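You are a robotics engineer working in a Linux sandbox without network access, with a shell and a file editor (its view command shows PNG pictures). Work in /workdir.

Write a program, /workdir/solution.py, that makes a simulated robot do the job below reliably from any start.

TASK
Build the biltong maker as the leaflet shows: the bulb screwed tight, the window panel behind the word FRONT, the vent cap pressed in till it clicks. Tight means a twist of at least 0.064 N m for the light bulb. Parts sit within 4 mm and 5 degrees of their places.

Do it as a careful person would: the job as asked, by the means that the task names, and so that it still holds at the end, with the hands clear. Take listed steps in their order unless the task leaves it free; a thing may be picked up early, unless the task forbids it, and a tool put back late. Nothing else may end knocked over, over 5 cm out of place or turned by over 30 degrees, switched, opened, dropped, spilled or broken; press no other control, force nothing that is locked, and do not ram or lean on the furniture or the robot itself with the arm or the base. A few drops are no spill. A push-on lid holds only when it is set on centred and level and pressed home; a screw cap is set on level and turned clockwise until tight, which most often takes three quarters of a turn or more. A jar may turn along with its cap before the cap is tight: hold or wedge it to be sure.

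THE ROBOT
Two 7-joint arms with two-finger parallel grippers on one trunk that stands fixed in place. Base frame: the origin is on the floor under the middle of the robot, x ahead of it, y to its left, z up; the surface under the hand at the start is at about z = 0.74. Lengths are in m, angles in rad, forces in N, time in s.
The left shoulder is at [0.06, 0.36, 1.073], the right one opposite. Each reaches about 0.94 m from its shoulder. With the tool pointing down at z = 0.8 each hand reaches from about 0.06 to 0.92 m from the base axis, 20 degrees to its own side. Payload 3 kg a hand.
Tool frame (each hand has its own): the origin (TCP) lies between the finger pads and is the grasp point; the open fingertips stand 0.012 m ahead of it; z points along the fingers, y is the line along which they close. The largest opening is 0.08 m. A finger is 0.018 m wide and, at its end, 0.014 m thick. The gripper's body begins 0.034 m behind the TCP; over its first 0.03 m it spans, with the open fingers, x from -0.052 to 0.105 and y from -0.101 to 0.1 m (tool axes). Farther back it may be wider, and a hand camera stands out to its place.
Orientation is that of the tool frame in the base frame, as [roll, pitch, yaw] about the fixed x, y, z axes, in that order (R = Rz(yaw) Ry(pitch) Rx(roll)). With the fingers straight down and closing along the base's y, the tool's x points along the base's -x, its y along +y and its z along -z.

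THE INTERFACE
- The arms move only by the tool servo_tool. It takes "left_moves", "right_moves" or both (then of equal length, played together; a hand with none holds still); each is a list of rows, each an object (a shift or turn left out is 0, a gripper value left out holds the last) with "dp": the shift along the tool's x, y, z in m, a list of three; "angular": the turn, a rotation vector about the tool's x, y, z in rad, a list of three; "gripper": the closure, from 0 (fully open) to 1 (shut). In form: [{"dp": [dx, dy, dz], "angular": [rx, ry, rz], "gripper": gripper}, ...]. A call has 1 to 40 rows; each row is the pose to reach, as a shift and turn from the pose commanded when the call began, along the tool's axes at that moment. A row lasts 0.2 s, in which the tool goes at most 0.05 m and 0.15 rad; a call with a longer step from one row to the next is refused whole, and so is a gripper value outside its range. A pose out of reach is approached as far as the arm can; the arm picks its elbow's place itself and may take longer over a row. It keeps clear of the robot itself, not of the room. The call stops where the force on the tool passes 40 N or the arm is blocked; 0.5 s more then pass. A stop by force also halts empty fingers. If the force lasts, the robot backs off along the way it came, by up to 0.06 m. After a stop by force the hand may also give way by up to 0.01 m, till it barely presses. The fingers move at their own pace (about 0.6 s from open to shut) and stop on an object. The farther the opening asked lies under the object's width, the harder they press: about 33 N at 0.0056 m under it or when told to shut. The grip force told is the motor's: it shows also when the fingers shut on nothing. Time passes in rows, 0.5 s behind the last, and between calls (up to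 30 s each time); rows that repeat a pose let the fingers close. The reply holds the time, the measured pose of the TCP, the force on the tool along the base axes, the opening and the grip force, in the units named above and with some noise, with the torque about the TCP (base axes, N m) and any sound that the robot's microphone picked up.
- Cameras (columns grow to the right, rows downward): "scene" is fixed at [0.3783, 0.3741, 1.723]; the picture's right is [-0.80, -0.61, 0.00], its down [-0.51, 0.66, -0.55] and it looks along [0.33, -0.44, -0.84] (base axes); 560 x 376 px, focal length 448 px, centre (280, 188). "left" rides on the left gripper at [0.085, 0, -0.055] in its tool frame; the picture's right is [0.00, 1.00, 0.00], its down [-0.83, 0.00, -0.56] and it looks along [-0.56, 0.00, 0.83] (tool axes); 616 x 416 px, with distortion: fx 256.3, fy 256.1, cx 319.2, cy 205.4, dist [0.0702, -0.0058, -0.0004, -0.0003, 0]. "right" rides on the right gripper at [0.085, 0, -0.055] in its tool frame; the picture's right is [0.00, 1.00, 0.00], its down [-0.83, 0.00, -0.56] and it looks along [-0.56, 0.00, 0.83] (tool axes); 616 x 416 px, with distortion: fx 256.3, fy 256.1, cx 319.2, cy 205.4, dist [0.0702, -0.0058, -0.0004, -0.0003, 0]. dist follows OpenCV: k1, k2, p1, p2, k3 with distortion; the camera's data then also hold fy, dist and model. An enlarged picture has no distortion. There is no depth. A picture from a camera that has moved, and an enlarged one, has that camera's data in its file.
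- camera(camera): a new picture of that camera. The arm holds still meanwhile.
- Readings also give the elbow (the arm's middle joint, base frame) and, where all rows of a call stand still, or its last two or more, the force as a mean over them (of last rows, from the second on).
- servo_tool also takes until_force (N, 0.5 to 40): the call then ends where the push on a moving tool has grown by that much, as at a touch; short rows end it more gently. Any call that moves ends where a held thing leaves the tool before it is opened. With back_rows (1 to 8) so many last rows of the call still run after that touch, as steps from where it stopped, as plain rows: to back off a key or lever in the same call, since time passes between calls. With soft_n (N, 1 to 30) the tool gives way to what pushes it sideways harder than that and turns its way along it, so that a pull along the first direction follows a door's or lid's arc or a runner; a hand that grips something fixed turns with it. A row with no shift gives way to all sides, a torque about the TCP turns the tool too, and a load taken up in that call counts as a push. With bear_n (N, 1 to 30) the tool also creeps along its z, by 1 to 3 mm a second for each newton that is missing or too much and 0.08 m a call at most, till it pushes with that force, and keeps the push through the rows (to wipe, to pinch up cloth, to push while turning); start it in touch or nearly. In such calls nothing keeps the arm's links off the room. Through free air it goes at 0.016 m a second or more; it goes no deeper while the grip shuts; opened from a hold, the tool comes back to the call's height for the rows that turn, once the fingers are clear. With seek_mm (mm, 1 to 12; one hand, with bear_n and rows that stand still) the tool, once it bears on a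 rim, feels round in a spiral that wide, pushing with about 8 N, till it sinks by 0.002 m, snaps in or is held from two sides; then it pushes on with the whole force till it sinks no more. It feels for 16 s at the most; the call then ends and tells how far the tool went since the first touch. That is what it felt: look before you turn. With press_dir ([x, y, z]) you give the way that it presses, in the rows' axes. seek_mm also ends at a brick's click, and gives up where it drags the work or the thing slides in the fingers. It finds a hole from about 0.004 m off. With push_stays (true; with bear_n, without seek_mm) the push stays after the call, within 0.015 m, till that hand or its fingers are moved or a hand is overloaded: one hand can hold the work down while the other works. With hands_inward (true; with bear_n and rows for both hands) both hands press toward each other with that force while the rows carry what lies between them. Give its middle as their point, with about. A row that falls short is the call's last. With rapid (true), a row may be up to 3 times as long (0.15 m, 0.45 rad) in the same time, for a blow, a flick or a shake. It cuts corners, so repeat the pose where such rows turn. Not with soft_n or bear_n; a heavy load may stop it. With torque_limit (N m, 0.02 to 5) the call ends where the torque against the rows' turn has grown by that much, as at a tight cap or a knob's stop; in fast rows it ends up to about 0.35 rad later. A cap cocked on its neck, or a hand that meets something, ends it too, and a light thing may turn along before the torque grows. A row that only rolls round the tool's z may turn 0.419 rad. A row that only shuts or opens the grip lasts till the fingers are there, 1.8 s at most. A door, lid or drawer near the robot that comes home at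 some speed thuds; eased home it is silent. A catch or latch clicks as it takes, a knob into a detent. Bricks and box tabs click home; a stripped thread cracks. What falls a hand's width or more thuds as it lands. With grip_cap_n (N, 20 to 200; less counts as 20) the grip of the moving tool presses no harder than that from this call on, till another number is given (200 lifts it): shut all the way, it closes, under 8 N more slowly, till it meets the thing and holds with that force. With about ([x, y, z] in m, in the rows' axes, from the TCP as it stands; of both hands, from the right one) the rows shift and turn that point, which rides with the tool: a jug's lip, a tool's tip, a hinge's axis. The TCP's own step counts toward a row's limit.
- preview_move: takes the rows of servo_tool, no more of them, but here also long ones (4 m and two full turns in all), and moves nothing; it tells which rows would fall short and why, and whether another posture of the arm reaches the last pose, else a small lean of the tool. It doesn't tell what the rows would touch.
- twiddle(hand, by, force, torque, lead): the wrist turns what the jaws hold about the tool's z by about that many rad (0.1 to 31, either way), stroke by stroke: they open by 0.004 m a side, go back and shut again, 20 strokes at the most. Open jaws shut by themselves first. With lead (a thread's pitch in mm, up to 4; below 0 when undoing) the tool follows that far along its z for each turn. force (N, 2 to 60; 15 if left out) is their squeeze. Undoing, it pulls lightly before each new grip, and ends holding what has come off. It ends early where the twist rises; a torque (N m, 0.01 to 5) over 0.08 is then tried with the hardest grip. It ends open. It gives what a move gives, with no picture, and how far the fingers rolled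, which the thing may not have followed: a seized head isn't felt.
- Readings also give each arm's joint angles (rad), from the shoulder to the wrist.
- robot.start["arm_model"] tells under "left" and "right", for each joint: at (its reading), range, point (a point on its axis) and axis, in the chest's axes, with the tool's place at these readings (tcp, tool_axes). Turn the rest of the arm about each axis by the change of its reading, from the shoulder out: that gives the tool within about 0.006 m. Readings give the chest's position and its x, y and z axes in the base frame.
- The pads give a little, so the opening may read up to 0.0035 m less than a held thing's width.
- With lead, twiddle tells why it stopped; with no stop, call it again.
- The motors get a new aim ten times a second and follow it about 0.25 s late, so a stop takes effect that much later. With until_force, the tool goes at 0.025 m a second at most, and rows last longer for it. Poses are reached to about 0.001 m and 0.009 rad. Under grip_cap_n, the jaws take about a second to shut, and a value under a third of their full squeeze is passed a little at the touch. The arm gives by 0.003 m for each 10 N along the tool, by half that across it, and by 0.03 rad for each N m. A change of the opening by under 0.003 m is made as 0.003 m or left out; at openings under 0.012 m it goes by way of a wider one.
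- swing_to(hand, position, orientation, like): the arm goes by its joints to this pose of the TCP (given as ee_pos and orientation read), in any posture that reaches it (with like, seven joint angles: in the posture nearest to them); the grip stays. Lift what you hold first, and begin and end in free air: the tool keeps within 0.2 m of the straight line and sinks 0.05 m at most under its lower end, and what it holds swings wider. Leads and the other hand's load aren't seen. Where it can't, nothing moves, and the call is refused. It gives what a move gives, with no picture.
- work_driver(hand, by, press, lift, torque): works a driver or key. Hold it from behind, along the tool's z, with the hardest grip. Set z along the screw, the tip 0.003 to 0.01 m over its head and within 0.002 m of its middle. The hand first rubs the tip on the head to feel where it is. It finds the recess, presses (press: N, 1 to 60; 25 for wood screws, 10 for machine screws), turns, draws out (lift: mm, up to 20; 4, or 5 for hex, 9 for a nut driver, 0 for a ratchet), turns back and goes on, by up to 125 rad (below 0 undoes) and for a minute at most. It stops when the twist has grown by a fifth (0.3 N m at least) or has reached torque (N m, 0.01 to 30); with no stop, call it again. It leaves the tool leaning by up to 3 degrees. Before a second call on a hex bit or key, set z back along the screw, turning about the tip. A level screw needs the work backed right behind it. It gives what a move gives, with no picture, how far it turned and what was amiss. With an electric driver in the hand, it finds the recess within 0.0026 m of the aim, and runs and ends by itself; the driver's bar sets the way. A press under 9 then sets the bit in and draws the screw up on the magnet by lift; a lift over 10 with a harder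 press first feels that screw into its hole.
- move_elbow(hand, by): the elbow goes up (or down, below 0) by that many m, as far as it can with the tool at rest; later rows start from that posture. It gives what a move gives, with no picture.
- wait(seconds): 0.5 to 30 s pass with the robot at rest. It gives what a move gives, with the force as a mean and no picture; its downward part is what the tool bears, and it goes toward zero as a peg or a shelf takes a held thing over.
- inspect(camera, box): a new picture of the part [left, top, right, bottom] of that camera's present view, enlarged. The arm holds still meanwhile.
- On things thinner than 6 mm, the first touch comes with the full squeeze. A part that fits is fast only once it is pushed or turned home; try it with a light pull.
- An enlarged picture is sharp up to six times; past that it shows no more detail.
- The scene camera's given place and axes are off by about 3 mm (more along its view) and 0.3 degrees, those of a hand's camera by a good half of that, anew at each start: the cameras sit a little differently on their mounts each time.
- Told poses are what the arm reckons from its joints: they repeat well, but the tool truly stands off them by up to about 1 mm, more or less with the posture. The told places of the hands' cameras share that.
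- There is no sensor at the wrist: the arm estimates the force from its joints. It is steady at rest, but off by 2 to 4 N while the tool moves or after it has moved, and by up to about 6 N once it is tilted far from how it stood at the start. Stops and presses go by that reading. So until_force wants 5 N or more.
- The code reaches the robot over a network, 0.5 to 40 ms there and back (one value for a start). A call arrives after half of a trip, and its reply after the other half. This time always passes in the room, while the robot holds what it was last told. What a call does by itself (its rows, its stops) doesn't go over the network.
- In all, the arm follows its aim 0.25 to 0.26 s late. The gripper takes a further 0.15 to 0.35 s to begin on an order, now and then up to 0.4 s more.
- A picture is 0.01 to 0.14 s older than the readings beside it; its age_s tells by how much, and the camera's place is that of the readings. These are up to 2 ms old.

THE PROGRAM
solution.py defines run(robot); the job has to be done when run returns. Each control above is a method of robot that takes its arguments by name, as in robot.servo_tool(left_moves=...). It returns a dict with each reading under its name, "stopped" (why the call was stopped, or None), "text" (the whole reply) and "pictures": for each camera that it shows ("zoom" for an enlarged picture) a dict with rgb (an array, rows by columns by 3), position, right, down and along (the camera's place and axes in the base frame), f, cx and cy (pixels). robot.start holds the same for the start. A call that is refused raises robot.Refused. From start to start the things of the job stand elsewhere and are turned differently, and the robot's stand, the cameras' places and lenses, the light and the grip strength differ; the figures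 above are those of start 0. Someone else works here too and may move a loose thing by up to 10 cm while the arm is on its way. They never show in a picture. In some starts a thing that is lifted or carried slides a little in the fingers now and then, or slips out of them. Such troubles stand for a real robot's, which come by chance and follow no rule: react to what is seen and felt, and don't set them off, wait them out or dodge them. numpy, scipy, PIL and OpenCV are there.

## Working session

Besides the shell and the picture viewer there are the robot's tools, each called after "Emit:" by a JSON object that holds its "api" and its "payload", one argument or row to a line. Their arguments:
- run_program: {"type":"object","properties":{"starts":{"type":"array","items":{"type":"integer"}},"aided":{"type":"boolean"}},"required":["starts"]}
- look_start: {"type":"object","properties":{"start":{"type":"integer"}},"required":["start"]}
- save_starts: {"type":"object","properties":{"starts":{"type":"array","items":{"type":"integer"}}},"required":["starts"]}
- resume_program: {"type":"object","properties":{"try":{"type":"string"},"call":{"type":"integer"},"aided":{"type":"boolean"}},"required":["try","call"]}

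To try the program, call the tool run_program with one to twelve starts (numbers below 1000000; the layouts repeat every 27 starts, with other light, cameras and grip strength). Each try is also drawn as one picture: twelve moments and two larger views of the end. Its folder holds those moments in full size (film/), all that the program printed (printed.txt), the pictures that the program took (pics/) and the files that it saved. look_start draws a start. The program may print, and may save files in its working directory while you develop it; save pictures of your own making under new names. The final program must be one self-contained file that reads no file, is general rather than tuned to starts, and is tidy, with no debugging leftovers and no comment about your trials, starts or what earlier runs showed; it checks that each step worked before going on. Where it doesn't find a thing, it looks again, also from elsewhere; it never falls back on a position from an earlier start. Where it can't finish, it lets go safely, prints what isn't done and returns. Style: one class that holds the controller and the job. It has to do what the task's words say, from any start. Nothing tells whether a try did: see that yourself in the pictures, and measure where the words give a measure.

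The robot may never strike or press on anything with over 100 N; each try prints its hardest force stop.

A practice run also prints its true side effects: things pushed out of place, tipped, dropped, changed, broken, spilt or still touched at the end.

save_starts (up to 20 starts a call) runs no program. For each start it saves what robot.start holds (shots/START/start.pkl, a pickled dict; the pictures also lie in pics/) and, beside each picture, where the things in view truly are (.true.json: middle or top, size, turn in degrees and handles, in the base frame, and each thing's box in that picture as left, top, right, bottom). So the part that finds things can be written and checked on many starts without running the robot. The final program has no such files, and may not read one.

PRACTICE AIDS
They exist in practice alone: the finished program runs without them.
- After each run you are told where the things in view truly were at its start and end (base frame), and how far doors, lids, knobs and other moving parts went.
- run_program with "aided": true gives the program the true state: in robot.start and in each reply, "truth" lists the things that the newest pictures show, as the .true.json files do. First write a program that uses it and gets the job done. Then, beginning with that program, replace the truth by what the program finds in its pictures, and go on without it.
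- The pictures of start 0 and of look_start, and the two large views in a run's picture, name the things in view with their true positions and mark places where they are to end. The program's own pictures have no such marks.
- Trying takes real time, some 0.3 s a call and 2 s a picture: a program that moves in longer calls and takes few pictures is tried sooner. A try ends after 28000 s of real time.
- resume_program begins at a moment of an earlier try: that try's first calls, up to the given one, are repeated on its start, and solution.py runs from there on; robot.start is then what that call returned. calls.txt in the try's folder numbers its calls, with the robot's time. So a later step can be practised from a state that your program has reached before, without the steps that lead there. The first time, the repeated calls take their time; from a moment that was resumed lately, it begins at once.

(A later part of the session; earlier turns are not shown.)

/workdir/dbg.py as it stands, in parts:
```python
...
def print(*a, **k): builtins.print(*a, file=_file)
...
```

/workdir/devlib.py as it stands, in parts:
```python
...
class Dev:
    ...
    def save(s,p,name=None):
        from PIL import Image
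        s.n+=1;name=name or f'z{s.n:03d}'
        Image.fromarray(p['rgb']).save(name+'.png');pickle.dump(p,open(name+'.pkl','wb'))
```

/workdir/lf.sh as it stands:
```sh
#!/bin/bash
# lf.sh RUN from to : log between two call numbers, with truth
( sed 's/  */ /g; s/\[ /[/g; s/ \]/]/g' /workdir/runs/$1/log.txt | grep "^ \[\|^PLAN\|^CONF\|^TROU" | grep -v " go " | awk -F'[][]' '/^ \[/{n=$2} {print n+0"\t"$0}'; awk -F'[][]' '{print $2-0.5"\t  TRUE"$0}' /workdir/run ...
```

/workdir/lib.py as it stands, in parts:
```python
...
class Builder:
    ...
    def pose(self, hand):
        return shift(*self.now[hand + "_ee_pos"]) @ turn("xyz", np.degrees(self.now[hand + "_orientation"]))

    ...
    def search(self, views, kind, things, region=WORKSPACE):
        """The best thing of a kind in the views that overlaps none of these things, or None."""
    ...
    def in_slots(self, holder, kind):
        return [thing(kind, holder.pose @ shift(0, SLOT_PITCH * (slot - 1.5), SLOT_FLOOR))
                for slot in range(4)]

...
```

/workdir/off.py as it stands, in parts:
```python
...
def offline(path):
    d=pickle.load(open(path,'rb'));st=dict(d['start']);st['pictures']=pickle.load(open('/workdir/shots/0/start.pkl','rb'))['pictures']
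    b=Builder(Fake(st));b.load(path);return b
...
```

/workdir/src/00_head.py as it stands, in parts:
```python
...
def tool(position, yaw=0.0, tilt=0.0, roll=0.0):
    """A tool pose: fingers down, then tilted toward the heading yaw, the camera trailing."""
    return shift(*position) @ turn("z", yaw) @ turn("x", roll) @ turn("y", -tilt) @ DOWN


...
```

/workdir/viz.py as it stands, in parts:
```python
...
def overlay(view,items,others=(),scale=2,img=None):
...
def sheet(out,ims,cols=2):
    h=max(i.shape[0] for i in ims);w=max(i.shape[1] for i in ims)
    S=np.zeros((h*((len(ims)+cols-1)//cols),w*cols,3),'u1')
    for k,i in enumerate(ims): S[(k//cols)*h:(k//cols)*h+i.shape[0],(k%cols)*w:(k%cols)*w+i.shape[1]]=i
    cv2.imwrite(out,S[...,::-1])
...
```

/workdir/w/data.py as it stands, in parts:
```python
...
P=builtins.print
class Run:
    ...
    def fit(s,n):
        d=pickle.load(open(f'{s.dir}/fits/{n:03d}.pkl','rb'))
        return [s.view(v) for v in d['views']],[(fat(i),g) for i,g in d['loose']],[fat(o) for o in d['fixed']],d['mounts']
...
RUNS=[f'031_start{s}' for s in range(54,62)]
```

```bash
cd /workdir && ./lf.sh 031_start58 10 125 | grep -v "fit[0-9]* \(holder\|gauze\)\|TRUE.*\(panel\|lid\|pan \|cap\|bulb\)"; grep -n "follow_up.*rod" runs/031_start58/log.txt; python3 - <<'E'
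from PIL import Image
ims=[Image.open(f'/workdir/runs/031_start58/pics/{n}') for n in ('008_zoom.png',)]
import glob
print(sorted(glob.glob('/workdir/runs/031_start58/fits/*.jpg'))[:8])
ims+=[Image.open(f'/workdir/runs/031_start58/fits/{n:03d}.jpg') for n in (5,)]
W=sum(i.size[0] for i in ims);H=max(i.size[1] for i in ims)
o=Image.new('RGB',(W,H));y=0
for i in ims:o.paste(i,(y,0));y+=i.size[0]
o.save('/workdir/w/a.png')
E
```

```text
 [21] fit1 base [0.6954 -0.0699 0.7405] ypr [0.07 -0.05 -0.] q 0.51
PLAN rod cost 0.00 left [0, 0, 4, -90, 0, 0] spin 0 cpu 0.7
PLAN rod cost 106.95 right [0, 90, 8, 90, 0, 0] spin 0 cpu 0.8
PLAN rod cost 105.91 left [-1, 60, 8, -90, 10, 0] spin 0 cpu 0.7
PLAN base cost 0.00 left [0, 66, 106, 0, 0, 0] spin 0 cpu 0.0
 [27] fit3 base [0.6952 -0.0706 0.7408] ypr [0.1 -0.05 -0.] q 0.50
  TRUE[36] grooved base [0.715, -0.07, 0.804] yaw -91.0 tilt 0
 [38] fit4 base [0.7156 -0.0714 0.7405] ypr [-0.74 0.11 -0.02] q 0.50
PLAN rod cost 0.00 right [0, 0, 4, 90, 0, 0] spin 0 cpu 0.5
PLAN rod cost 214.61 left [0, 60, 4, -90, 0, 0] spin 0 cpu 0.5
PLAN rod cost 0.23 right [0, 0, 8, -90, 0, 0] spin 180 cpu 0.5
PLAN rod cost 106.74 right [0, 60, 8, 90, 0, 0] spin 180 cpu 0.6
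PLAN rod cost 0.23 right [0, 0, 8, -90, 0, 0] spin 180 cpu 0.6
PLAN rod cost 106.74 right [0, 60, 8, 90, 0, 0] spin 180 cpu 0.7
PLAN rod cost 0.23 right [0, 0, 8, -90, 0, 0] spin 180 cpu 0.5
PLAN rod cost 106.74 right [0, 60, 8, 90, 0, 0] spin 180 cpu 0.6
PLAN rod cost 0.23 right [0, 0, 8, -90, 0, 0] spin 180 cpu 0.7
PLAN rod cost 106.74 right [0, 60, 8, 90, 0, 0] spin 180 cpu 0.7
PLAN rod cost 0.23 right [0, 0, 8, -90, 0, 0] spin 180 cpu 0.7
PLAN rod cost 106.74 right [0, 60, 8, 90, 0, 0] spin 180 cpu 0.6
PLAN rod cost 0.23 right [0, 0, 8, -90, 0, 0] spin 180 cpu 0.6
PLAN rod cost 106.74 right [0, 60, 8, 90, 0, 0] spin 180 cpu 0.6
PLAN rod cost 0.23 right [0, 0, 8, -90, 0, 0] spin 180 cpu 0.5
PLAN rod cost 106.74 right [0, 60, 8, 90, 0, 0] spin 180 cpu 0.7
PLAN rod cost 0.23 right [0, 0, 8, -90, 0, 0] spin 180 cpu 0.5
PLAN rod cost 106.76 right [0, -30, 8, 90, 0, 0] spin 180 cpu 0.7
PLAN rod cost 0.23 right [0, 0, 8, -90, 0, 0] spin 180 cpu 0.7
PLAN rod cost 106.74 right [0, 60, 8, 90, 0, 0] spin 180 cpu 0.5
PLAN rod cost 0.23 right [0, 0, 8, -90, 0, 0] spin 180 cpu 0.5
PLAN rod cost 106.76 right [0, -30, 8, 90, 0, 0] spin 180 cpu 0.6
PLAN rod cost 0.23 right [0, 0, 8, -90, 0, 0] spin 180 cpu 0.5
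PLAN rod cost 106.74 right [0, 60, 8, 90, 0, 0] spin 180 cpu 0.5
PLAN rod cost 0.23 right [0, 0, 8, -90, 0, 0] spin 180 cpu 0.6
PLAN rod cost 106.74 right [0, 60, 8, 90, 0, 0] spin 180 cpu 0.6
PLAN rod cost 0.23 right [0, 0, 8, -90, 0, 0] spin 180 cpu 0.5
PLAN rod cost 106.74 right [0, 60, 8, 90, 0, 0] spin 180 cpu 0.5
PLAN rod cost 0.23 right [0, 0, 8, -90, 0, 0] spin 180 cpu 0.5
PLAN rod cost 106.74 right [0, 60, 8, 90, 0, 0] spin 180 cpu 0.5
PLAN rod cost 0.23 right [0, 0, 8, -90, 0, 0] spin 180 cpu 0.5
PLAN rod cost 106.76 right [0, -30, 8, 90, 0, 0] spin 180 cpu 0.6
PLAN rod cost 0.23 right [0, 0, 8, -90, 0, 0] spin 180 cpu 0.5
PLAN rod cost 106.74 right [0, 60, 8, 90, 0, 0] spin 180 cpu 0.5
PLAN rod cost 0.23 right [0, 0, 8, -90, 0, 0] spin 180 cpu 0.6
PLAN rod cost 106.74 right [0, 60, 8, 90, 0, 0] spin 180 cpu 0.5
PLAN rod cost 0.23 right [0, 0, 8, -90, 0, 0] spin 180 cpu 0.5
PLAN rod cost 106.76 right [0, -30, 8, 90, 0, 0] spin 180 cpu 0.5
PLAN rod cost 0.23 right [0, 0, 8, -90, 0, 0] spin 180 cpu 0.5
PLAN rod cost 106.74 right [0, 60, 8, 90, 0, 0] spin 180 cpu 0.5
PLAN rod cost 0.23 right [0, 0, 8, -90, 0, 0] spin 180 cpu 0.6
PLAN rod cost 106.76 right [0, -30, 8, 90, 0, 0] spin 180 cpu 0.6
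PLAN rod cost 0.26 right [0, 0, 8, -90, 0, 0] spin 180 cpu 0.5
PLAN rod cost 106.76 right [0, -30, 8, 90, 0, 0] spin 180 cpu 0.6
PLAN rod cost 0.23 right [0, 0, 8, -90, 0, 0] spin 180 cpu 0.5
PLAN rod cost 106.76 right [0, -30, 8, 90, 0, 0] spin 180 cpu 0.6
PLAN rod cost 0.23 right [0, 0, 8, -90, 0, 0] spin 180 cpu 0.5
PLAN rod cost 106.74 right [0, 60, 8, 90, 0, 0] spin 180 cpu 0.5
PLAN rod cost 0.23 right [0, 0, 8, -90, 0, 0] spin 180 cpu 0.5
PLAN rod cost 106.74 right [0, 60, 8, 90, 0, 0] spin 180 cpu 0.6
PLAN rod cost 0.23 right [0, 0, 8, -90, 0, 0] spin 180 cpu 0.5
PLAN rod cost 106.76 right [0, -30, 8, 90, 0, 0] spin 180 cpu 0.5
PLAN rod cost 0.36 right [0, 0, 8, -90, 0, 0] spin 180 cpu 0.5
PLAN rod cost 106.76 right [0, -30, 8, 90, 0, 0] spin 180 cpu 0.5
PLAN rod cost 0.41 right [0, 30, 8, -90, 0, 0] spin 180 cpu 0.5
PLAN rod cost 106.76 right [0, -30, 8, 90, 0, 0] spin 180 cpu 0.5
PLAN rod cost 0.51 right [0, 30, 8, -90, 0, 0] spin 180 cpu 0.5
PLAN rod cost 106.85 right [0, -30, 8, 90, 0, 0] spin 180 cpu 0.5
PLAN rod cost 0.59 right [0, 60, 8, -90, 0, 0] spin 180 cpu 0.6
PLAN rod cost 107.00 right [0, -60, 8, 90, 0, 0] spin 180 cpu 0.5
PLAN rod cost 101.59 left [0, 0, 8, -90, 0, 0] spin 0 cpu 0.6
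TROUBLE [38] there is no way to get a rod from beside the base
PLAN rod cost 108.70 left [0, 60, 8, -90, 0, 0] spin 0 cpu 0.6
PLAN rod cost 0.23 right [0, 0, 8, -90, 0, 0] spin 180 cpu 0.5
PLAN rod cost 0.56 right [0, -30, 8, 90, 0, 0] spin 180 cpu 0.6
PLAN rod cost 0.56 right [0, -30, 8, 90, 0, 0] spin 180 cpu 0.8
 [52] fit5 rod [0.5901 -0.0126 0.7459] ypr [0.89 0. -0.] q 0.66
 [62] insert -> True [0.3 0.7 -2.7]mm [0.11 -0.09 0.03]deg
PLAN rod cost 109.03 left [0, 60, 8, -90, 0, 0] spin 0 cpu 0.6
PLAN rod cost 0.23 right [0, 0, 8, -90, 0, 0] spin 180 cpu 0.6
PLAN rod cost 0.76 right [0, -30, 8, 90, 0, 0] spin 180 cpu 0.6
PLAN rod cost 0.76 right [0, -30, 8, 90, 0, 0] spin 180 cpu 0.8
  TRUE[67] hanging rod [0.58, -0.542, 0.746] yaw 180.0 tilt 9
 [67] fit6 rod [0.587 -0.0138 0.7456] ypr [-0.02 0. 0.] q 0.26
TROUBLE [73] the fingers didn't get round the rod
PLAN rod cost 0.00 right [0, 0, 4, 90, 0, 0] spin 0 cpu 0.7
PLAN bulb cost 0.00 right [0, 0, 58, 0, 0, 0] spin 0 cpu 0.3
 [87] fit7 bulb [0.5249 0.0917 0.7442] ypr [-0. -0. -0.] q 0.72
 [100] fit8 bulb [0.7143 -0.0716 0.8101] ypr [-0.49 -0.08 0.17] q 0.43
 [100] fit8 base [0.7158 -0.0704 0.7402] ypr [-0.84 0.1 -0.04] q 0.44
 [100] fit9 bulb [0.7159 -0.0716 0.8097] ypr [-0.47 -1.34 1.18] q 0.59
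 [100] fit9 base [0.7157 -0.0705 0.7401] ypr [-0.84 0.08 -0.06] q 0.44
 [102] insert -> True [-0.6 -0.1 -0.9]mm [-0.03 -0.22 0.]deg
 [103] twiddle right: STOP=None F=[-0.9, -0.2, -0.7] w=0.0651 ['fingers rolled: 17.279', 'strokes: 7']
 [104] twiddle right: STOP=the twist at the wrist rose to the torque asked for F=[-0.3, -2.0, -1.4] w=0.066 ['fingers rolled: 1.51
 [108] fit10 bulb [0.7151 -0.0701 0.7798] ypr [-0.84 -0.48 -0.44] q 0.55
 [108] fit10 base [0.7148 -0.0695 0.7404] ypr [-0.92 0.07 -0.05] q 0.47
CONFIRM bulb True [0.3 -0.5 0.4]mm [-0.39 -0.55 0.07]deg q 0.55
PLAN pan cost 0.00 right [50, 0, 18, -90, 0, 0] spin 180 cpu 0.1
 [111] fit11 pan [0.5176 -0.3725 0.7391] ypr [6.46 -0. 0.] q 0.74
103:  follow_up True rod [ 0.5903 -0.0135  0.7456] ypr [ 0.71 -0.    0.  ] q 0.36 moved [-7.8 -1.1 -0.4]mm [ 0.   -0.    0.31]deg
147:  follow_up True rod [ 0.5151 -0.0769  0.7599] ypr [-4.27  0.    0.  ] q 0.26 moved [-71.9 -63.2  14.3]mm [-0.   -0.   -4.25]degTraceback (most recent call last):
  File "<stdin>", line 2, in <module>
    fp = builtins.open(filename, "rb")
FileNotFoundError: [Errno 2] No such file or directory: '/workdir/runs/031_start58/pics/008_zoom.png'
```

View /workdir/w/a.png

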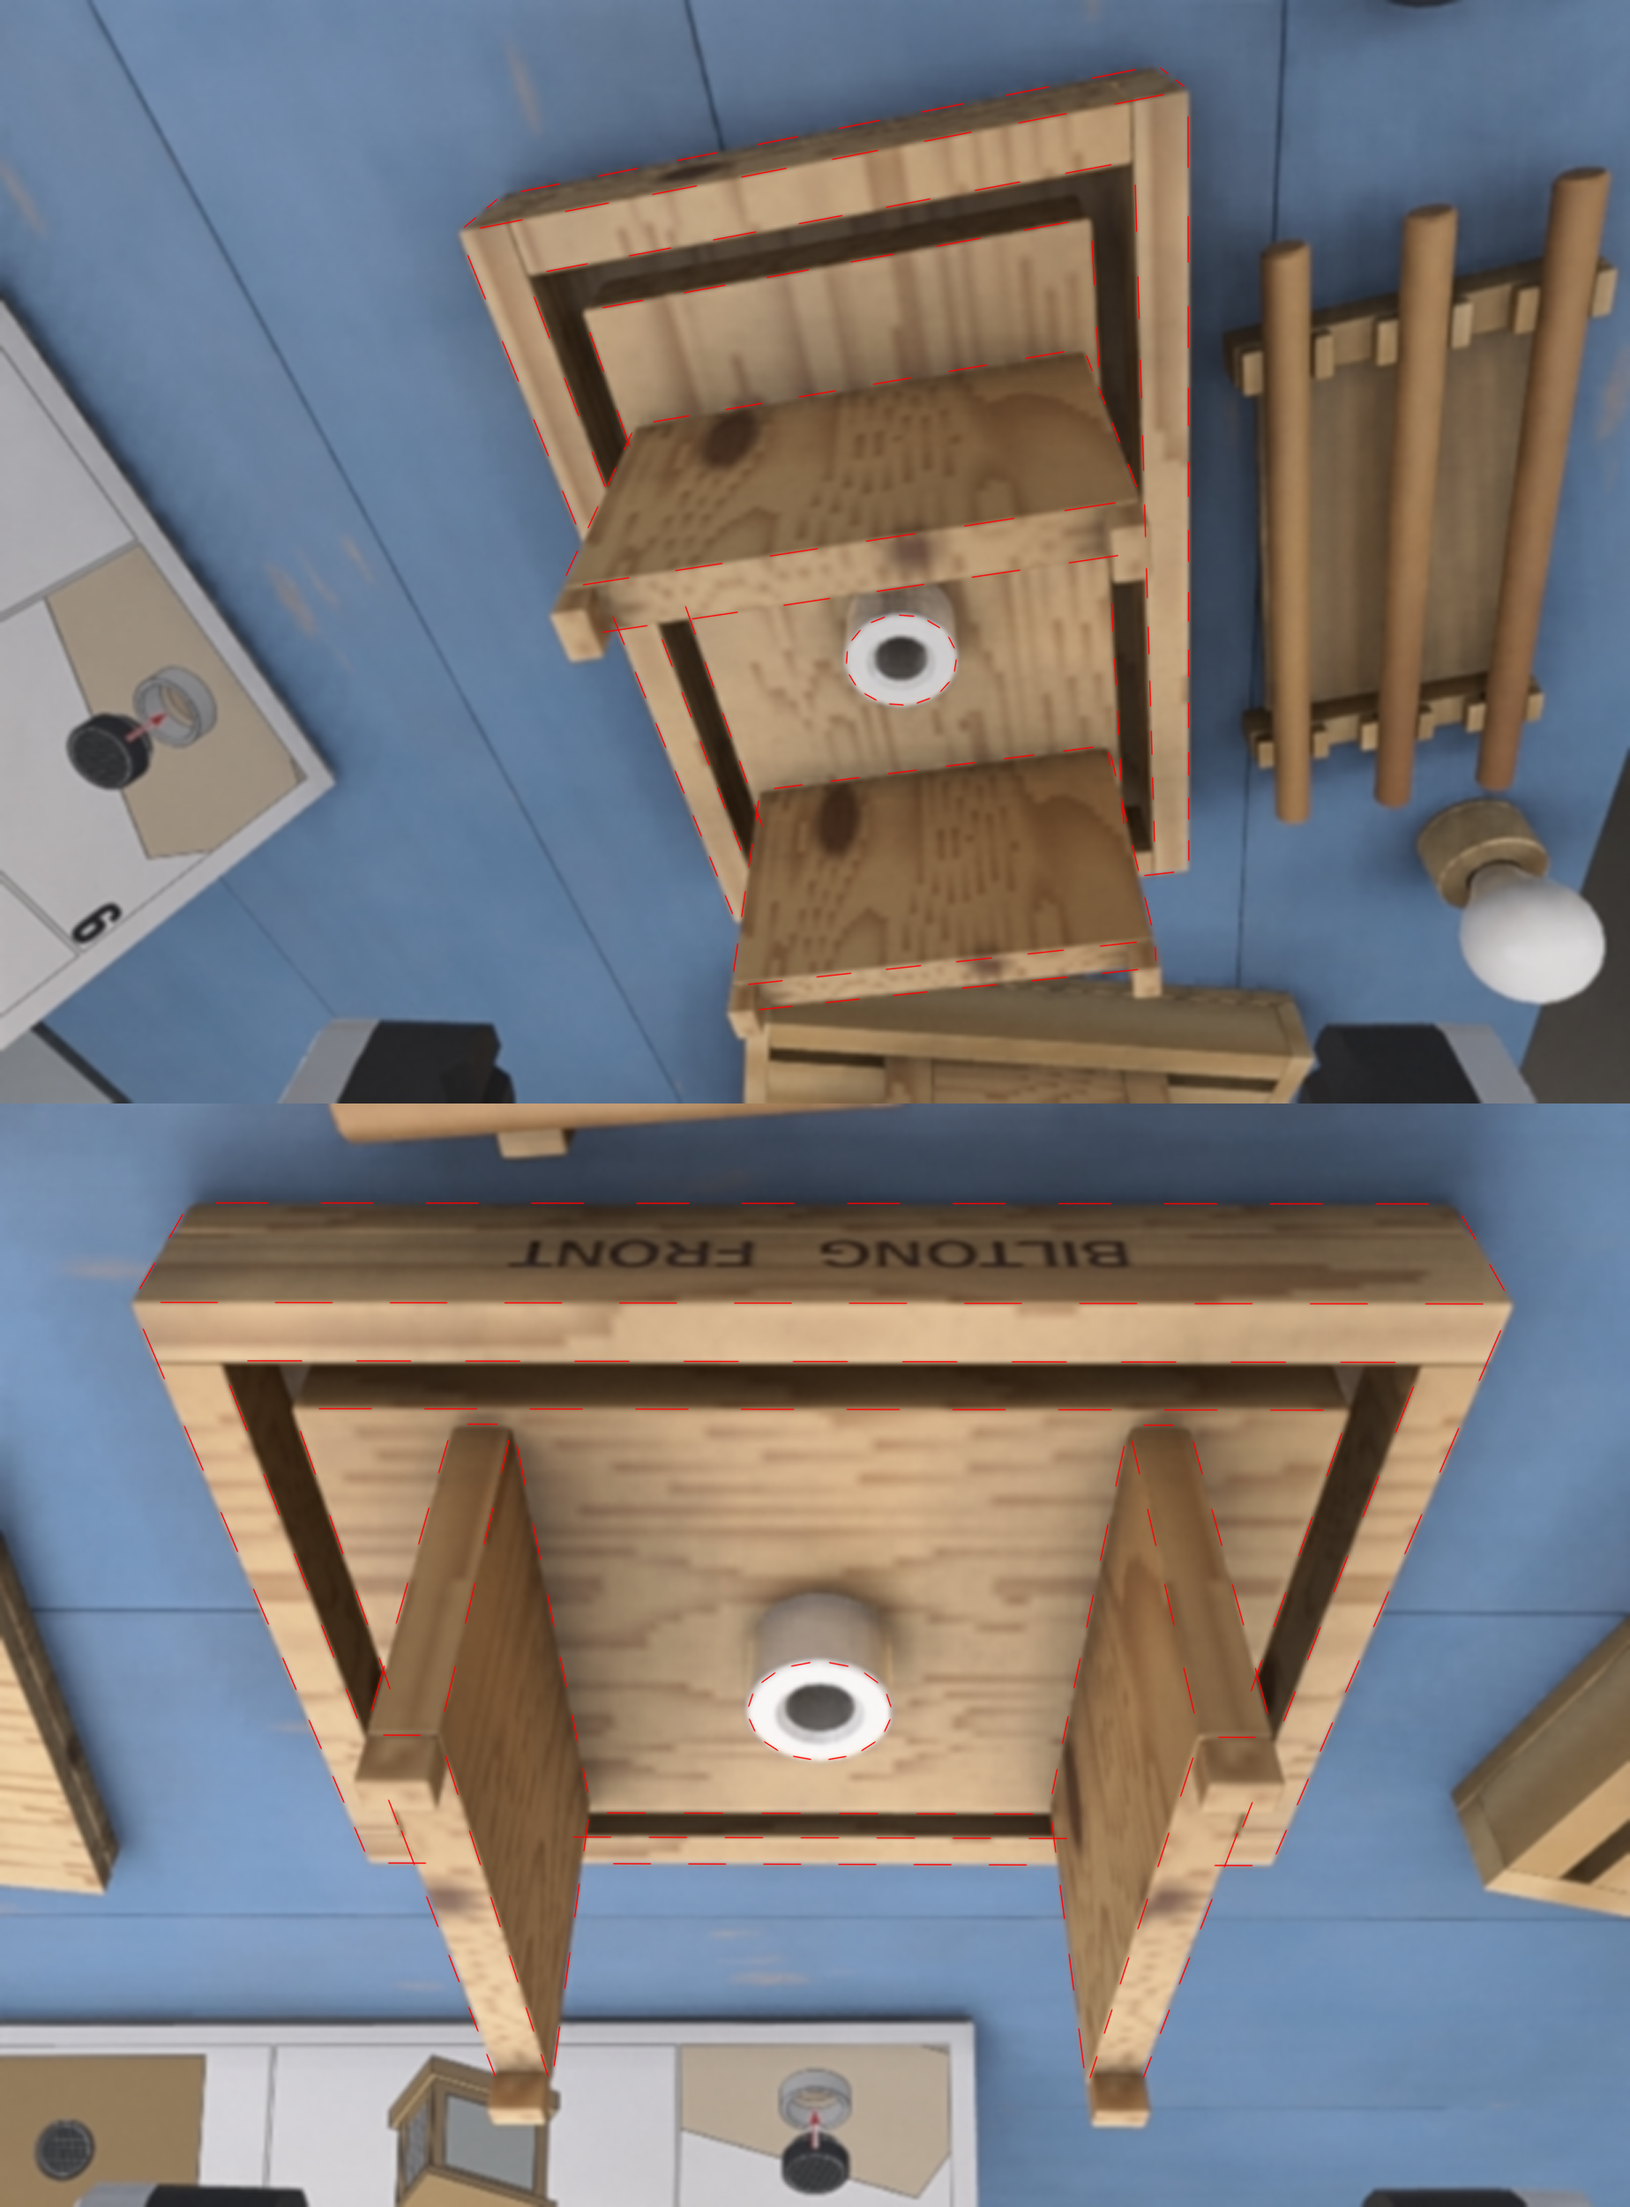

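```bash
cd /workdir/w && cat > a5.py <<'E'
"the survey's search on logged overview pictures, against the truth"
from data import *
from multiprocessing import Pool
NM={'base':'grooved base','lid':'vented lid','holder':'panel holder','pan':'drip pan','rest':'rod rest','rod':'hanging rod','bulb':'light bulb','cap':'vent cap'}
def one(name):
    r=Run(name);V,L,F,M=r.fit(1);V=V[6:];b=offline(r.dir+'/s0.pkl');b.things=[];b.mounts=M;out=name
    for v in V: v.camera=v.tool@v.lens
    for kind in ("base", "lid", "holder", "pan", "rest", "rod", "rod", "rod", "bulb", "cap"):
        it=b.search(V,kind,b.things)
        if not it: out+=f' {kind} NONE';continue
        b.things.append(it);T=[t for t in r.truth if t[1]==NM[kind] and t[0]<20]
        e=min(np.linalg.norm(t[2][:2]-it.pose[:2,3]) for t in T);out+=f' {kind} {e*1e3:.0f}/{it.quality:.2f}'
        if kind=='holder': b.things+=b.in_slots(it,'window')
    return out
if __name__=='__main__':
    for o in Pool(2).map(one,sys.argv[1:] or RUNS): P(o)
E
export OMP_NUM_THREADS=1 OPENBLAS_NUM_THREADS=1; python3 a5.py; python3 - <<'E'
from data import *
r=Run('031_start58');V,L,F,M=r.fit(1)
viz.sheet('a.png',[viz.overlay(v,[o for o in F if o.kind in('rod','rest')],F,scale=1.5) for v in (V[8],V[1])],2)
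E
```

```text
031_start54 base 2/0.72 lid 3/0.60 holder 3/0.57 pan 4/0.49 rest 4/0.33 rod 4/0.36 rod 2/0.34 rod 2/0.34 bulb 4/0.35 cap 2/0.42
031_start55 base 2/0.75 lid 2/0.60 holder 4/0.55 pan 1/0.68 rest 3/0.37 rod 2/0.41 rod 2/0.42 rod 1/0.40 bulb 2/0.52 cap 3/0.54
031_start56 base 2/0.70 lid 3/0.51 holder 1/0.63 pan 10/0.42 rest 2/0.37 rod 2/0.49 rod 1/0.36 rod 0/0.36 bulb 0/0.38 cap 4/0.37
031_start57 base 2/0.74 lid 3/0.64 holder 2/0.71 pan 4/0.50 rest 8/0.38 rod 2/0.50 rod 6/0.38 rod 2/0.37 bulb 2/0.47 cap 3/0.41
031_start58 base 1/0.70 lid 2/0.53 holder 5/0.51 pan 1/0.59 rest 5/0.40 rod 2/0.38 rod 4/0.38 rod 3/0.30 bulb 2/0.39 cap 2/0.41
031_start59 base 3/0.68 lid 4/0.59 holder 1/0.58 pan 8/0.60 rest 7/0.38 rod 2/0.51 rod 4/0.42 rod 3/0.36 bulb 3/0.60 cap 4/0.36
031_start60 base 3/0.71 lid 2/0.65 holder 1/0.61 pan 1/0.48 rest 7/0.37 rod 4/0.43 rod 3/0.40 rod 3/0.38 bulb 1/0.35 cap 1/0.41
031_start61 base 1/0.71 lid 3/0.65 holder 2/0.59 pan 2/0.46 rest 2/0.34 rod 2/0.42 rod 2/0.37 rod 1/0.36 bulb 2/0.33 cap 2/0.36
```

```bash
cd /workdir && ls && wc -l src/*.py && cat src/00_head.py src/10_shapes.py
```

```text
__pycache__
build.sh
dbg.py
devlib.py
e1.py
e10.py
e11.py
e12.py
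e13.py
e2.py
e3.py
e4.py
e5.py
e6.py
e7.py
e8.py
e9.py
ed.py
geo.py
lf.sh
lg.sh
lib.py
mk.sh
off.py
pics
runs
sheet.py
shots
solution.py
src
start0
viz.py
w
  159 src/00_head.py
  189 src/10_shapes.py
  217 src/15_arm.py
   94 src/17_grips.py
  278 src/20_vision.py
  225 src/30_motion.py
  239 src/40_look.py
  185 src/50_handle.py
  221 src/60_job.py
   54 src/70_steps.py
    4 src/90_run.py
 1865 total
"""Builds the biltong maker: bulb, drip pan, four panels, three rods, lid and vent cap.

Parts are found by matching their shapes to pictures from the hand cameras. While one hand
holds a part over its place, the other looks at both, and the offset seen is taken out.
Lengths are in metres and angles in degrees unless a name says otherwise.
"""
from functools import partial
from itertools import product
from types import SimpleNamespace

import cv2
import numpy as np
from scipy.spatial.transform import Rotation

HANDS = ("left", "right")
OTHER = {"left": "right", "right": "left"}
SIDE = {"left": 1, "right": -1}

# The robot.
UPPER_ARM, FOREARM, WRIST_OFFSET, WRIST_TO_TCP = 0.3266, 0.3928, 0.088, 0.207
FOREARM_BEND = np.arctan2(0.0825, 0.384)
ROLL_INWARD, ROLL_OUTWARD = 209.0, 119.0
OPEN, FINGERTIP = 0.08, 0.012
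DOWN = np.diag([-1.0, 1.0, -1.0, 1.0])
CAMERA = np.array([[0, -0.8285, -0.56, 0.085], [1, 0, 0, 0], [0, -0.56, 0.8285, -0.055], [0, 0, 0, 1]])
MOUNT_ERROR = np.r_[0.0013, 0.0013, 0.0025, np.radians([0.15, 0.15, 0.15])]
VIEW_ERROR = np.r_[0.0006, 0.0006, 0.0006, np.radians([0.05, 0.05, 0.05])]
PARK = {"left": (0.52, 0.33, 1.22), "right": (0.52, -0.45, 1.2)}
STATIONS = ({"left": (0.6, 0.27), "right": (0.6, -0.4)}, {"right": (0.62, -0.1)})
MORE_STATIONS = ({"right": (0.52, -0.3), "left": (0.55, 0.08)},)
NEAREST = 0.45
WORKSPACE = ((0.42, 1.0), (-0.7, 0.5))
EASY_REACH = 0.755
BASE_PLAY = 0.041
STANDOFF, RETREAT = 0.07, 0.06
HANDOVER, FORBIDDEN = 0.6, 100.0

# How far a pose may be off, as a shift and a turn, and the least quality of a fit that counts.
ROUGHLY = (0.005, 0.005, 0.0002, 0.02, 0.02, 2.0)
NEARLY = (0.0015, 0.0015, 0, 0, 0, 0.5)
STANDING = (0.003, 0.001, 0.0007, 1.5, 0.1, 0.2)
LEANING = (0.001, 0.0004, 0.0003, 1.2, 0.05, 0.2)
HELD = (0.0013, 0.001, 0.0013, 0.6, 0.8, 0.6)
SLID = (0.006, 0.0015, 0.006, 1.5, 4.0, 1.5)
SET_DOWN = (0.002, 0.002, 0.003, 2.0, 2.0, 0.7)
FOUND = 0.25
SEATED_SHIFT, SEATED_TURN = 0.004, 4.0
ATTEMPTS = 5

# The kit.
PARTS = {"bulb": 1, "pan": 1, "back": 1, "window": 1, "gauze": 2, "rod": 3, "lid": 1, "cap": 1}
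PANELS = ("back", "window", "gauze")
TABLE = 0.74
BASE_TOP, GROOVE_FLOOR, UPRIGHT_TOP, PEG_TOP, SOCKET_TOP = 0.036, 0.012, 0.118, 0.128, 0.058
GROOVE_X, GROOVE_Y = 0.06775, 0.10775
PANEL_HEIGHT, PANEL_HALF, WIDE_HALF, GAUZE_HALF = 0.235, 0.0045, 0.1115, 0.062
LEDGE_OUT, NOTCH_FLOOR, TOOTH_TOP, NOTCH_PITCH = 0.0155, 0.213, 0.223, 0.035
SLOT_PITCH, SLOT_FLOOR = 0.052, 0.008
ROD_RADIUS, ROD_HALF, ROD_ON_REST = 0.006, 0.1015, 0.02
LID_RIM, LID_TOP, COLLAR_TOP, COLLAR_RADIUS = 0.009, 0.018, 0.036, 0.027
LID_INNER = np.array([0.073, 0.113])
CAP_SPIGOT, CAP_TOP, CAP_RADIUS = 0.010, 0.024, 0.026
BULB_CENTRE, BULB_RADIUS = 0.0495, 0.0225
PAN_TOP = 0.018
BOX_TOP = GROOVE_FLOOR + PANEL_HEIGHT


def shift(x=0.0, y=0.0, z=0.0):
    pose = np.eye(4)
    pose[:3, 3] = x, y, z
    return pose


def turn(axis, degrees):
    pose = np.eye(4)
    pose[:3, :3] = Rotation.from_euler(axis, degrees, degrees=True).as_matrix()
    return pose


def about(point, motion):
    """The motion, made about the given point instead of the origin."""
    return shift(*point) @ motion @ shift(*-np.asarray(point))


def twist(vector):
    """The pose of six numbers: a shift and a rotation vector in radians."""
    pose = shift(*vector[:3])
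    pose[:3, :3] = Rotation.from_rotvec(vector[3:]).as_matrix()
    return pose


def untwist(pose):
    return np.r_[pose[:3, 3], Rotation.from_matrix(pose[:3, :3]).as_rotvec()]


def inverse(pose):
    return np.linalg.inv(pose)


def apply(pose, points):
    return np.asarray(points, float) @ pose[:3, :3].T + pose[:3, 3]


def unit(vectors):
    return vectors / np.maximum(np.linalg.norm(vectors, axis=-1, keepdims=True), 1e-12)


def dot(a, b):
    return np.sum(a * b, axis=-1)


def wrap(degrees, period=360.0):
    return (degrees + period / 2) % period - period / 2


def heading(pose):
    return np.degrees(np.arctan2(pose[1, 0], pose[0, 0]))


def tool(position, yaw=0.0, tilt=0.0, roll=0.0):
    """A tool pose: fingers down, then tilted toward the heading yaw, the camera trailing."""
    return shift(*position) @ turn("z", yaw) @ turn("x", roll) @ turn("y", -tilt) @ DOWN


def sight_line(azimuth, elevation):
    """The direction in which one looks down at something from this elevation."""
    yaw, dip = np.radians(azimuth), np.radians(elevation)
    return np.stack([np.cos(yaw) * np.cos(dip), np.sin(yaw) * np.cos(dip), -np.sin(dip)], -1)


def box(x, y, z):
    """A box as its lowest and highest corner; a single number stands for a range about zero."""
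    return np.array([(-a, a) if np.isscalar(a) else sorted(a) for a in (x, y, z)], float).T


def box_edges(corners):
    low, high = corners
    edges = []
    for axis in range(3):
        for pick in product((low, high), repeat=2):
            ends = np.array([low, high])
            for other, corner in zip(((axis + 1) % 3, (axis + 2) % 3), pick):
                ends[:, other] = corner[other]
            if high[axis] > low[axis] and not any(np.array_equal(ends, e) for e in edges):
                edges.append(ends)
    return edges


def box_skin(corners, step):
    """Points on the surface of a box, about step apart."""
    axes = [np.linspace(a, b, int(np.ceil((b - a) / step)) + 1) for a, b in corners.T]
    grid = np.stack(np.meshgrid(*axes), -1).reshape(-1, 3)
    return grid[((grid == corners[0]) | (grid == corners[1])).any(1)]


def disc_boxes(radius, z):
    """Boxes that fill most of an upright cylinder."""
    return [box(radius * np.cos(a), radius * np.sin(a), z) for a in np.radians([20, 45, 70])]


def inset(corners, depth):
    """A box made smaller, as rounded edges make it look."""
    return corners + np.array([[1], [-1]]) * depth


def outline(x, y, z):
    return box_edges(box(x, y, (z, z)))


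def circle(radius, z, count=24):
    angles = np.linspace(0, 2 * np.pi, count, endpoint=False)
    return np.c_[radius * np.cos(angles), radius * np.sin(angles), np.full(count, z)]


def ring(radius, z, count=24):
    """A circle as tangents, each touching it in its middle."""
    corners = circle(radius / np.cos(np.pi / count), z, count)
    return list(np.stack([corners, np.roll(corners, 1, 0)], 1))


def dots(x, y, z, step=0.025):
    """Points that cover a level rectangle or line."""
    return box_skin(box(x, y, (z, z)), step)


def border(x, y, z, step=0.025):
    return np.unique(np.vstack([box_skin(edge, step) for edge in outline(x, y, z)]), axis=0)


def pieces(edges, longest=0.022):
    """The edges, cut into short pieces."""
    cut = []
    for start, end in edges:
        stops = np.linspace(start, end, int(np.ceil(np.linalg.norm(end - start) / longest)) + 1)
        cut += zip(stops[:-1], stops[1:])
    return np.array(cut).reshape(-1, 2, 3)


def shape(boxes, edges=(), marks=(), tubes=(), balls=(), period=180):
    """What is known of a kind of thing, about the middle of its foot.

    boxes fill it; edges, tubes (two ends and a radius) and balls give the lines that a picture
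    of it shows; marks are sets of points with the colour that they show from above; period is
    the turn about the vertical after which it looks the same.
    """
    skin = np.vstack([box_skin(corners, 0.03) for corners in boxes])
    return SimpleNamespace(boxes=np.array(boxes), skin=skin, pieces=pieces(edges), marks=marks,
                           tubes=tubes, balls=balls, period=period)


def base_shape():
    gap = GROOVE_FLOOR, BASE_TOP
    boxes = [box(0.085, 0.125, (0, GROOVE_FLOOR)), box(0.0625, 0.1025, gap),
             *disc_boxes(0.016, (BASE_TOP, SOCKET_TOP))]
    edges = (box_edges(box(0.0848, 0.1248, (0.0008, BASE_TOP))) + ring(0.0157, SOCKET_TOP, 12)
             + outline(0.0726, 0.1127, BASE_TOP) + outline(0.0624, 0.1023, BASE_TOP))
    for side in (1, -1):
        across = (side * 0.0603, side * 0.0721)
        boxes += [box(0.059, across, (BASE_TOP, UPRIGHT_TOP)),
                  box((side * 0.073, side * 0.085), 0.125, gap),
                  box(0.073, (side * 0.113, side * 0.125), gap)]
        boxes += [box((end * 0.051, end * 0.059), across, (UPRIGHT_TOP, PEG_TOP))
                  for end in (1, -1)]
        edges += box_edges(box(0.0588, (side * 0.0602, side * 0.0718), (0.0367, 0.117)))
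    marks = [("wood", border(0.079, 0.119, BASE_TOP)), ("dark", border(GROOVE_X, GROOVE_Y, 0.034)),
             ("white", circle(0.012, SOCKET_TOP, 8)), ("wood", circle(0.035, BASE_TOP, 8)),
             ("table", border(0.1, 0.14, 0))]
    return shape(boxes, edges, marks)


def wide_shape():
    body = box(WIDE_HALF, PANEL_HALF, (0, PANEL_HEIGHT))
    return shape([body], box_edges(inset(body, 0.0002)))


def gauze_shape():
    body = box(GAUZE_HALF, PANEL_HALF, (0, PANEL_HEIGHT))
    ledge = box(0.052, (PANEL_HALF, LEDGE_OUT), (0.203, NOTCH_FLOOR))
    teeth = [box((side * near, side * far), (PANEL_HALF, LEDGE_OUT), (NOTCH_FLOOR, TOOTH_TOP))
             for side in (1, -1) for near, far in ((0.007, 0.028), (0.042, 0.052))]
    edges = box_edges(inset(body, (0.0002, 0.0002, 0.0006)))
    edges += [e for e in box_edges(ledge) if e[0, 2] < NOTCH_FLOOR]
    edges += [e for tooth in teeth for e in box_edges(tooth) if e[1, 2] > NOTCH_FLOOR]
    return shape([body, ledge, *teeth], edges, period=360)


def holder_shape():
    slots = SLOT_PITCH * (np.arange(4) - 1.5)
    walls = np.r_[-0.1, np.c_[slots - 0.00525, slots + 0.00525].ravel(), 0.1].reshape(-1, 2)
    boxes = [box(0.113, wall, (0, BASE_TOP)) for wall in walls]
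    boxes += [box((end * 0.113, end * 0.123), 0.1, (0, BASE_TOP)) for end in (1, -1)]
    edges = box_edges(box(0.123, 0.1, (0, BASE_TOP)))
    for slot in slots:
        edges += outline(0.113, (slot - 0.00525, slot + 0.00525), BASE_TOP)
    tops = np.vstack([dots(0.05, (slot, slot), SLOT_FLOOR + PANEL_HEIGHT) for slot in slots])
    marks = [("solid", border(0.113, 0.09, BASE_TOP)), ("solid", tops),
             ("table", border(0.138, 0.115, 0))]
    return shape(boxes, edges, marks)


def lid_shape():
    body = box(0.085, 0.125, (0, LID_TOP))
    edges = box_edges(inset(body, 0.0002)) + ring(0.0261, COLLAR_TOP, 16) + ring(0.0227, COLLAR_TOP, 16)
    marks = [("wood", border(0.075, 0.115, LID_TOP)), ("wood", border(0.045, 0.06, LID_TOP)),
             ("plain", circle(0.025, COLLAR_TOP, 12)), ("table", border(0.097, 0.137, 0))]
    return shape([body, *disc_boxes(COLLAR_RADIUS, (LID_TOP, COLLAR_TOP))], edges, marks)


def pan_shape():
    edges = [edge * np.where(edge[0] != edge[1], 0.88, 1)
             for edge in outline(0.0495, 0.0995, PAN_TOP) + outline(0.0493, 0.0993, 0.001)]
    marks = [("plain", dots(0.03, 0.08, 0.01)), ("plain", border(0.043, 0.092, PAN_TOP)),
             ("table", border(0.06, 0.11, 0.01))]
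    return shape([box(0.05, 0.1, (0, PAN_TOP))], edges, marks)


def bulb_shape():
    boxes = [*disc_boxes(0.016, (0.034, 0.065)), box(0.005, 0.005, (0, 0.034))]
    marks = [("white", circle(0.008, BULB_CENTRE, 4)), ("white", circle(0.017, BULB_CENTRE, 8)),
             ("tinted", circle(0.032, BULB_CENTRE, 12))]
    return shape(boxes, marks=marks, balls=[((0, 0, BULB_CENTRE), BULB_RADIUS)],
                 tubes=[((0, 0, 0.002), (0, 0, 0.018), 0.007)], period=0)


def cap_shape():
    boxes = [*disc_boxes(CAP_RADIUS, (CAP_SPIGOT, CAP_TOP)), *disc_boxes(0.021, (0, CAP_SPIGOT))]
    edges = ring(CAP_RADIUS - 0.0005, CAP_TOP - 0.0005, 20) + ring(CAP_RADIUS, CAP_SPIGOT, 20)
    marks = [("grey", circle(0.01, CAP_TOP, 4)), ("grey", circle(0.021, CAP_TOP, 10)),
             ("tinted", circle(0.035, CAP_SPIGOT, 12))]
    return shape(boxes, edges, marks, period=0,
                 tubes=[((0, 0, CAP_SPIGOT), (0, 0, CAP_TOP - 0.002), CAP_RADIUS)])


def rod_shape():
    """Unlike the other shapes, a rod is given about its centre."""
    ends = [edge[:, [0, 2, 1]] for side in (1, -1) for edge in ring(0.0056, side * (ROD_HALF - 0.0004), 10)]
    beside = np.array(list(product((-0.014, 0.014), (-0.094, -0.086, 0.086, 0.094), [0])))
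    tips = np.array([(0, y, 0) for y in (-0.096, -0.086, 0.086, 0.096)])
    marks = [("wood", dots((0, 0), 0.08, 0, 0.015)), ("wood", tips), ("table", beside),
             ("table", np.array([(0, 0.11, 0), (0, -0.11, 0)]))]
    return shape([box(0.0045, ROD_HALF, 0.0045)], ends, marks,
                 tubes=[((0, -ROD_HALF, 0), (0, ROD_HALF, 0), ROD_RADIUS)])


def rest_shape():
    boxes, edges = [box(0.04, 0.064, (0, 0.003))], outline(0.04, 0.064, 0.003)
    for side in (1, -1):
        across = (side * 0.064, side * 0.076)
        boxes.append(box(0.048, across, (0, 0.014)))
        edges += box_edges(box(0.048, across, (0, 0.018)))
    marks = [("wood", dots(0.034, 0.068, 0.006, 0.017)), ("table", dots((0.05, 0.05), 0.05, 0)),
             ("table", dots((-0.05, -0.05), 0.05, 0)), ("table", border(0.06, 0.088, 0))]
    return shape(boxes, edges, marks)


def hand_boxes(width):
    """The hand in its tool frame, with the fingers this far apart: five boxes, then the fingers'."""
    boxes = [box(0.018, 0.102, (-0.105, -0.034)), box((-0.052, -0.03), 0.016, (-0.081, -0.045)),
             box((0.076, 0.108), 0.013, (-0.082, -0.05)), box((0.03, 0.076), 0.005, (-0.098, -0.068)),
             box(0.04, 0.04, (-0.2, -0.105))]
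    for side in (1, -1):
        inner = side * width / 2
        boxes += [box(0.009, (inner, inner + side * 0.014), (-0.006, 0.012)),
                  box(0.009, (inner + side * 0.006, inner + side * 0.017), (-0.011, -0.006)),
                  box(0.0095, (inner + side * 0.01, inner + side * 0.02), (-0.016, -0.011)),
                  box(0.0105, (inner + side * 0.014, inner + side * 0.025), (-0.034, -0.016))]
    return np.array(boxes)


SHAPES = {
    "base": base_shape(), "holder": holder_shape(), "lid": lid_shape(), "pan": pan_shape(),
    "bulb": bulb_shape(), "cap": cap_shape(), "rod": rod_shape(), "rest": rest_shape(),
    "back": wide_shape(), "window": wide_shape(), "gauze": gauze_shape(),
}


def skin_of(*items):
    return np.vstack([apply(item.pose, item.shape.skin) for item in items])


def thing(kind, pose):
    """A thing on the table.

    While it is held, pivot is the tool's pose in the thing's frame and home is where it was taken
    from. Once it is built in, seat is its proper pose in the base's frame.
    """
    return SimpleNamespace(kind=kind, shape=SHAPES[kind], pose=pose, pivot=np.eye(4), quality=0.0,
                           home=pose, seat=None)
```

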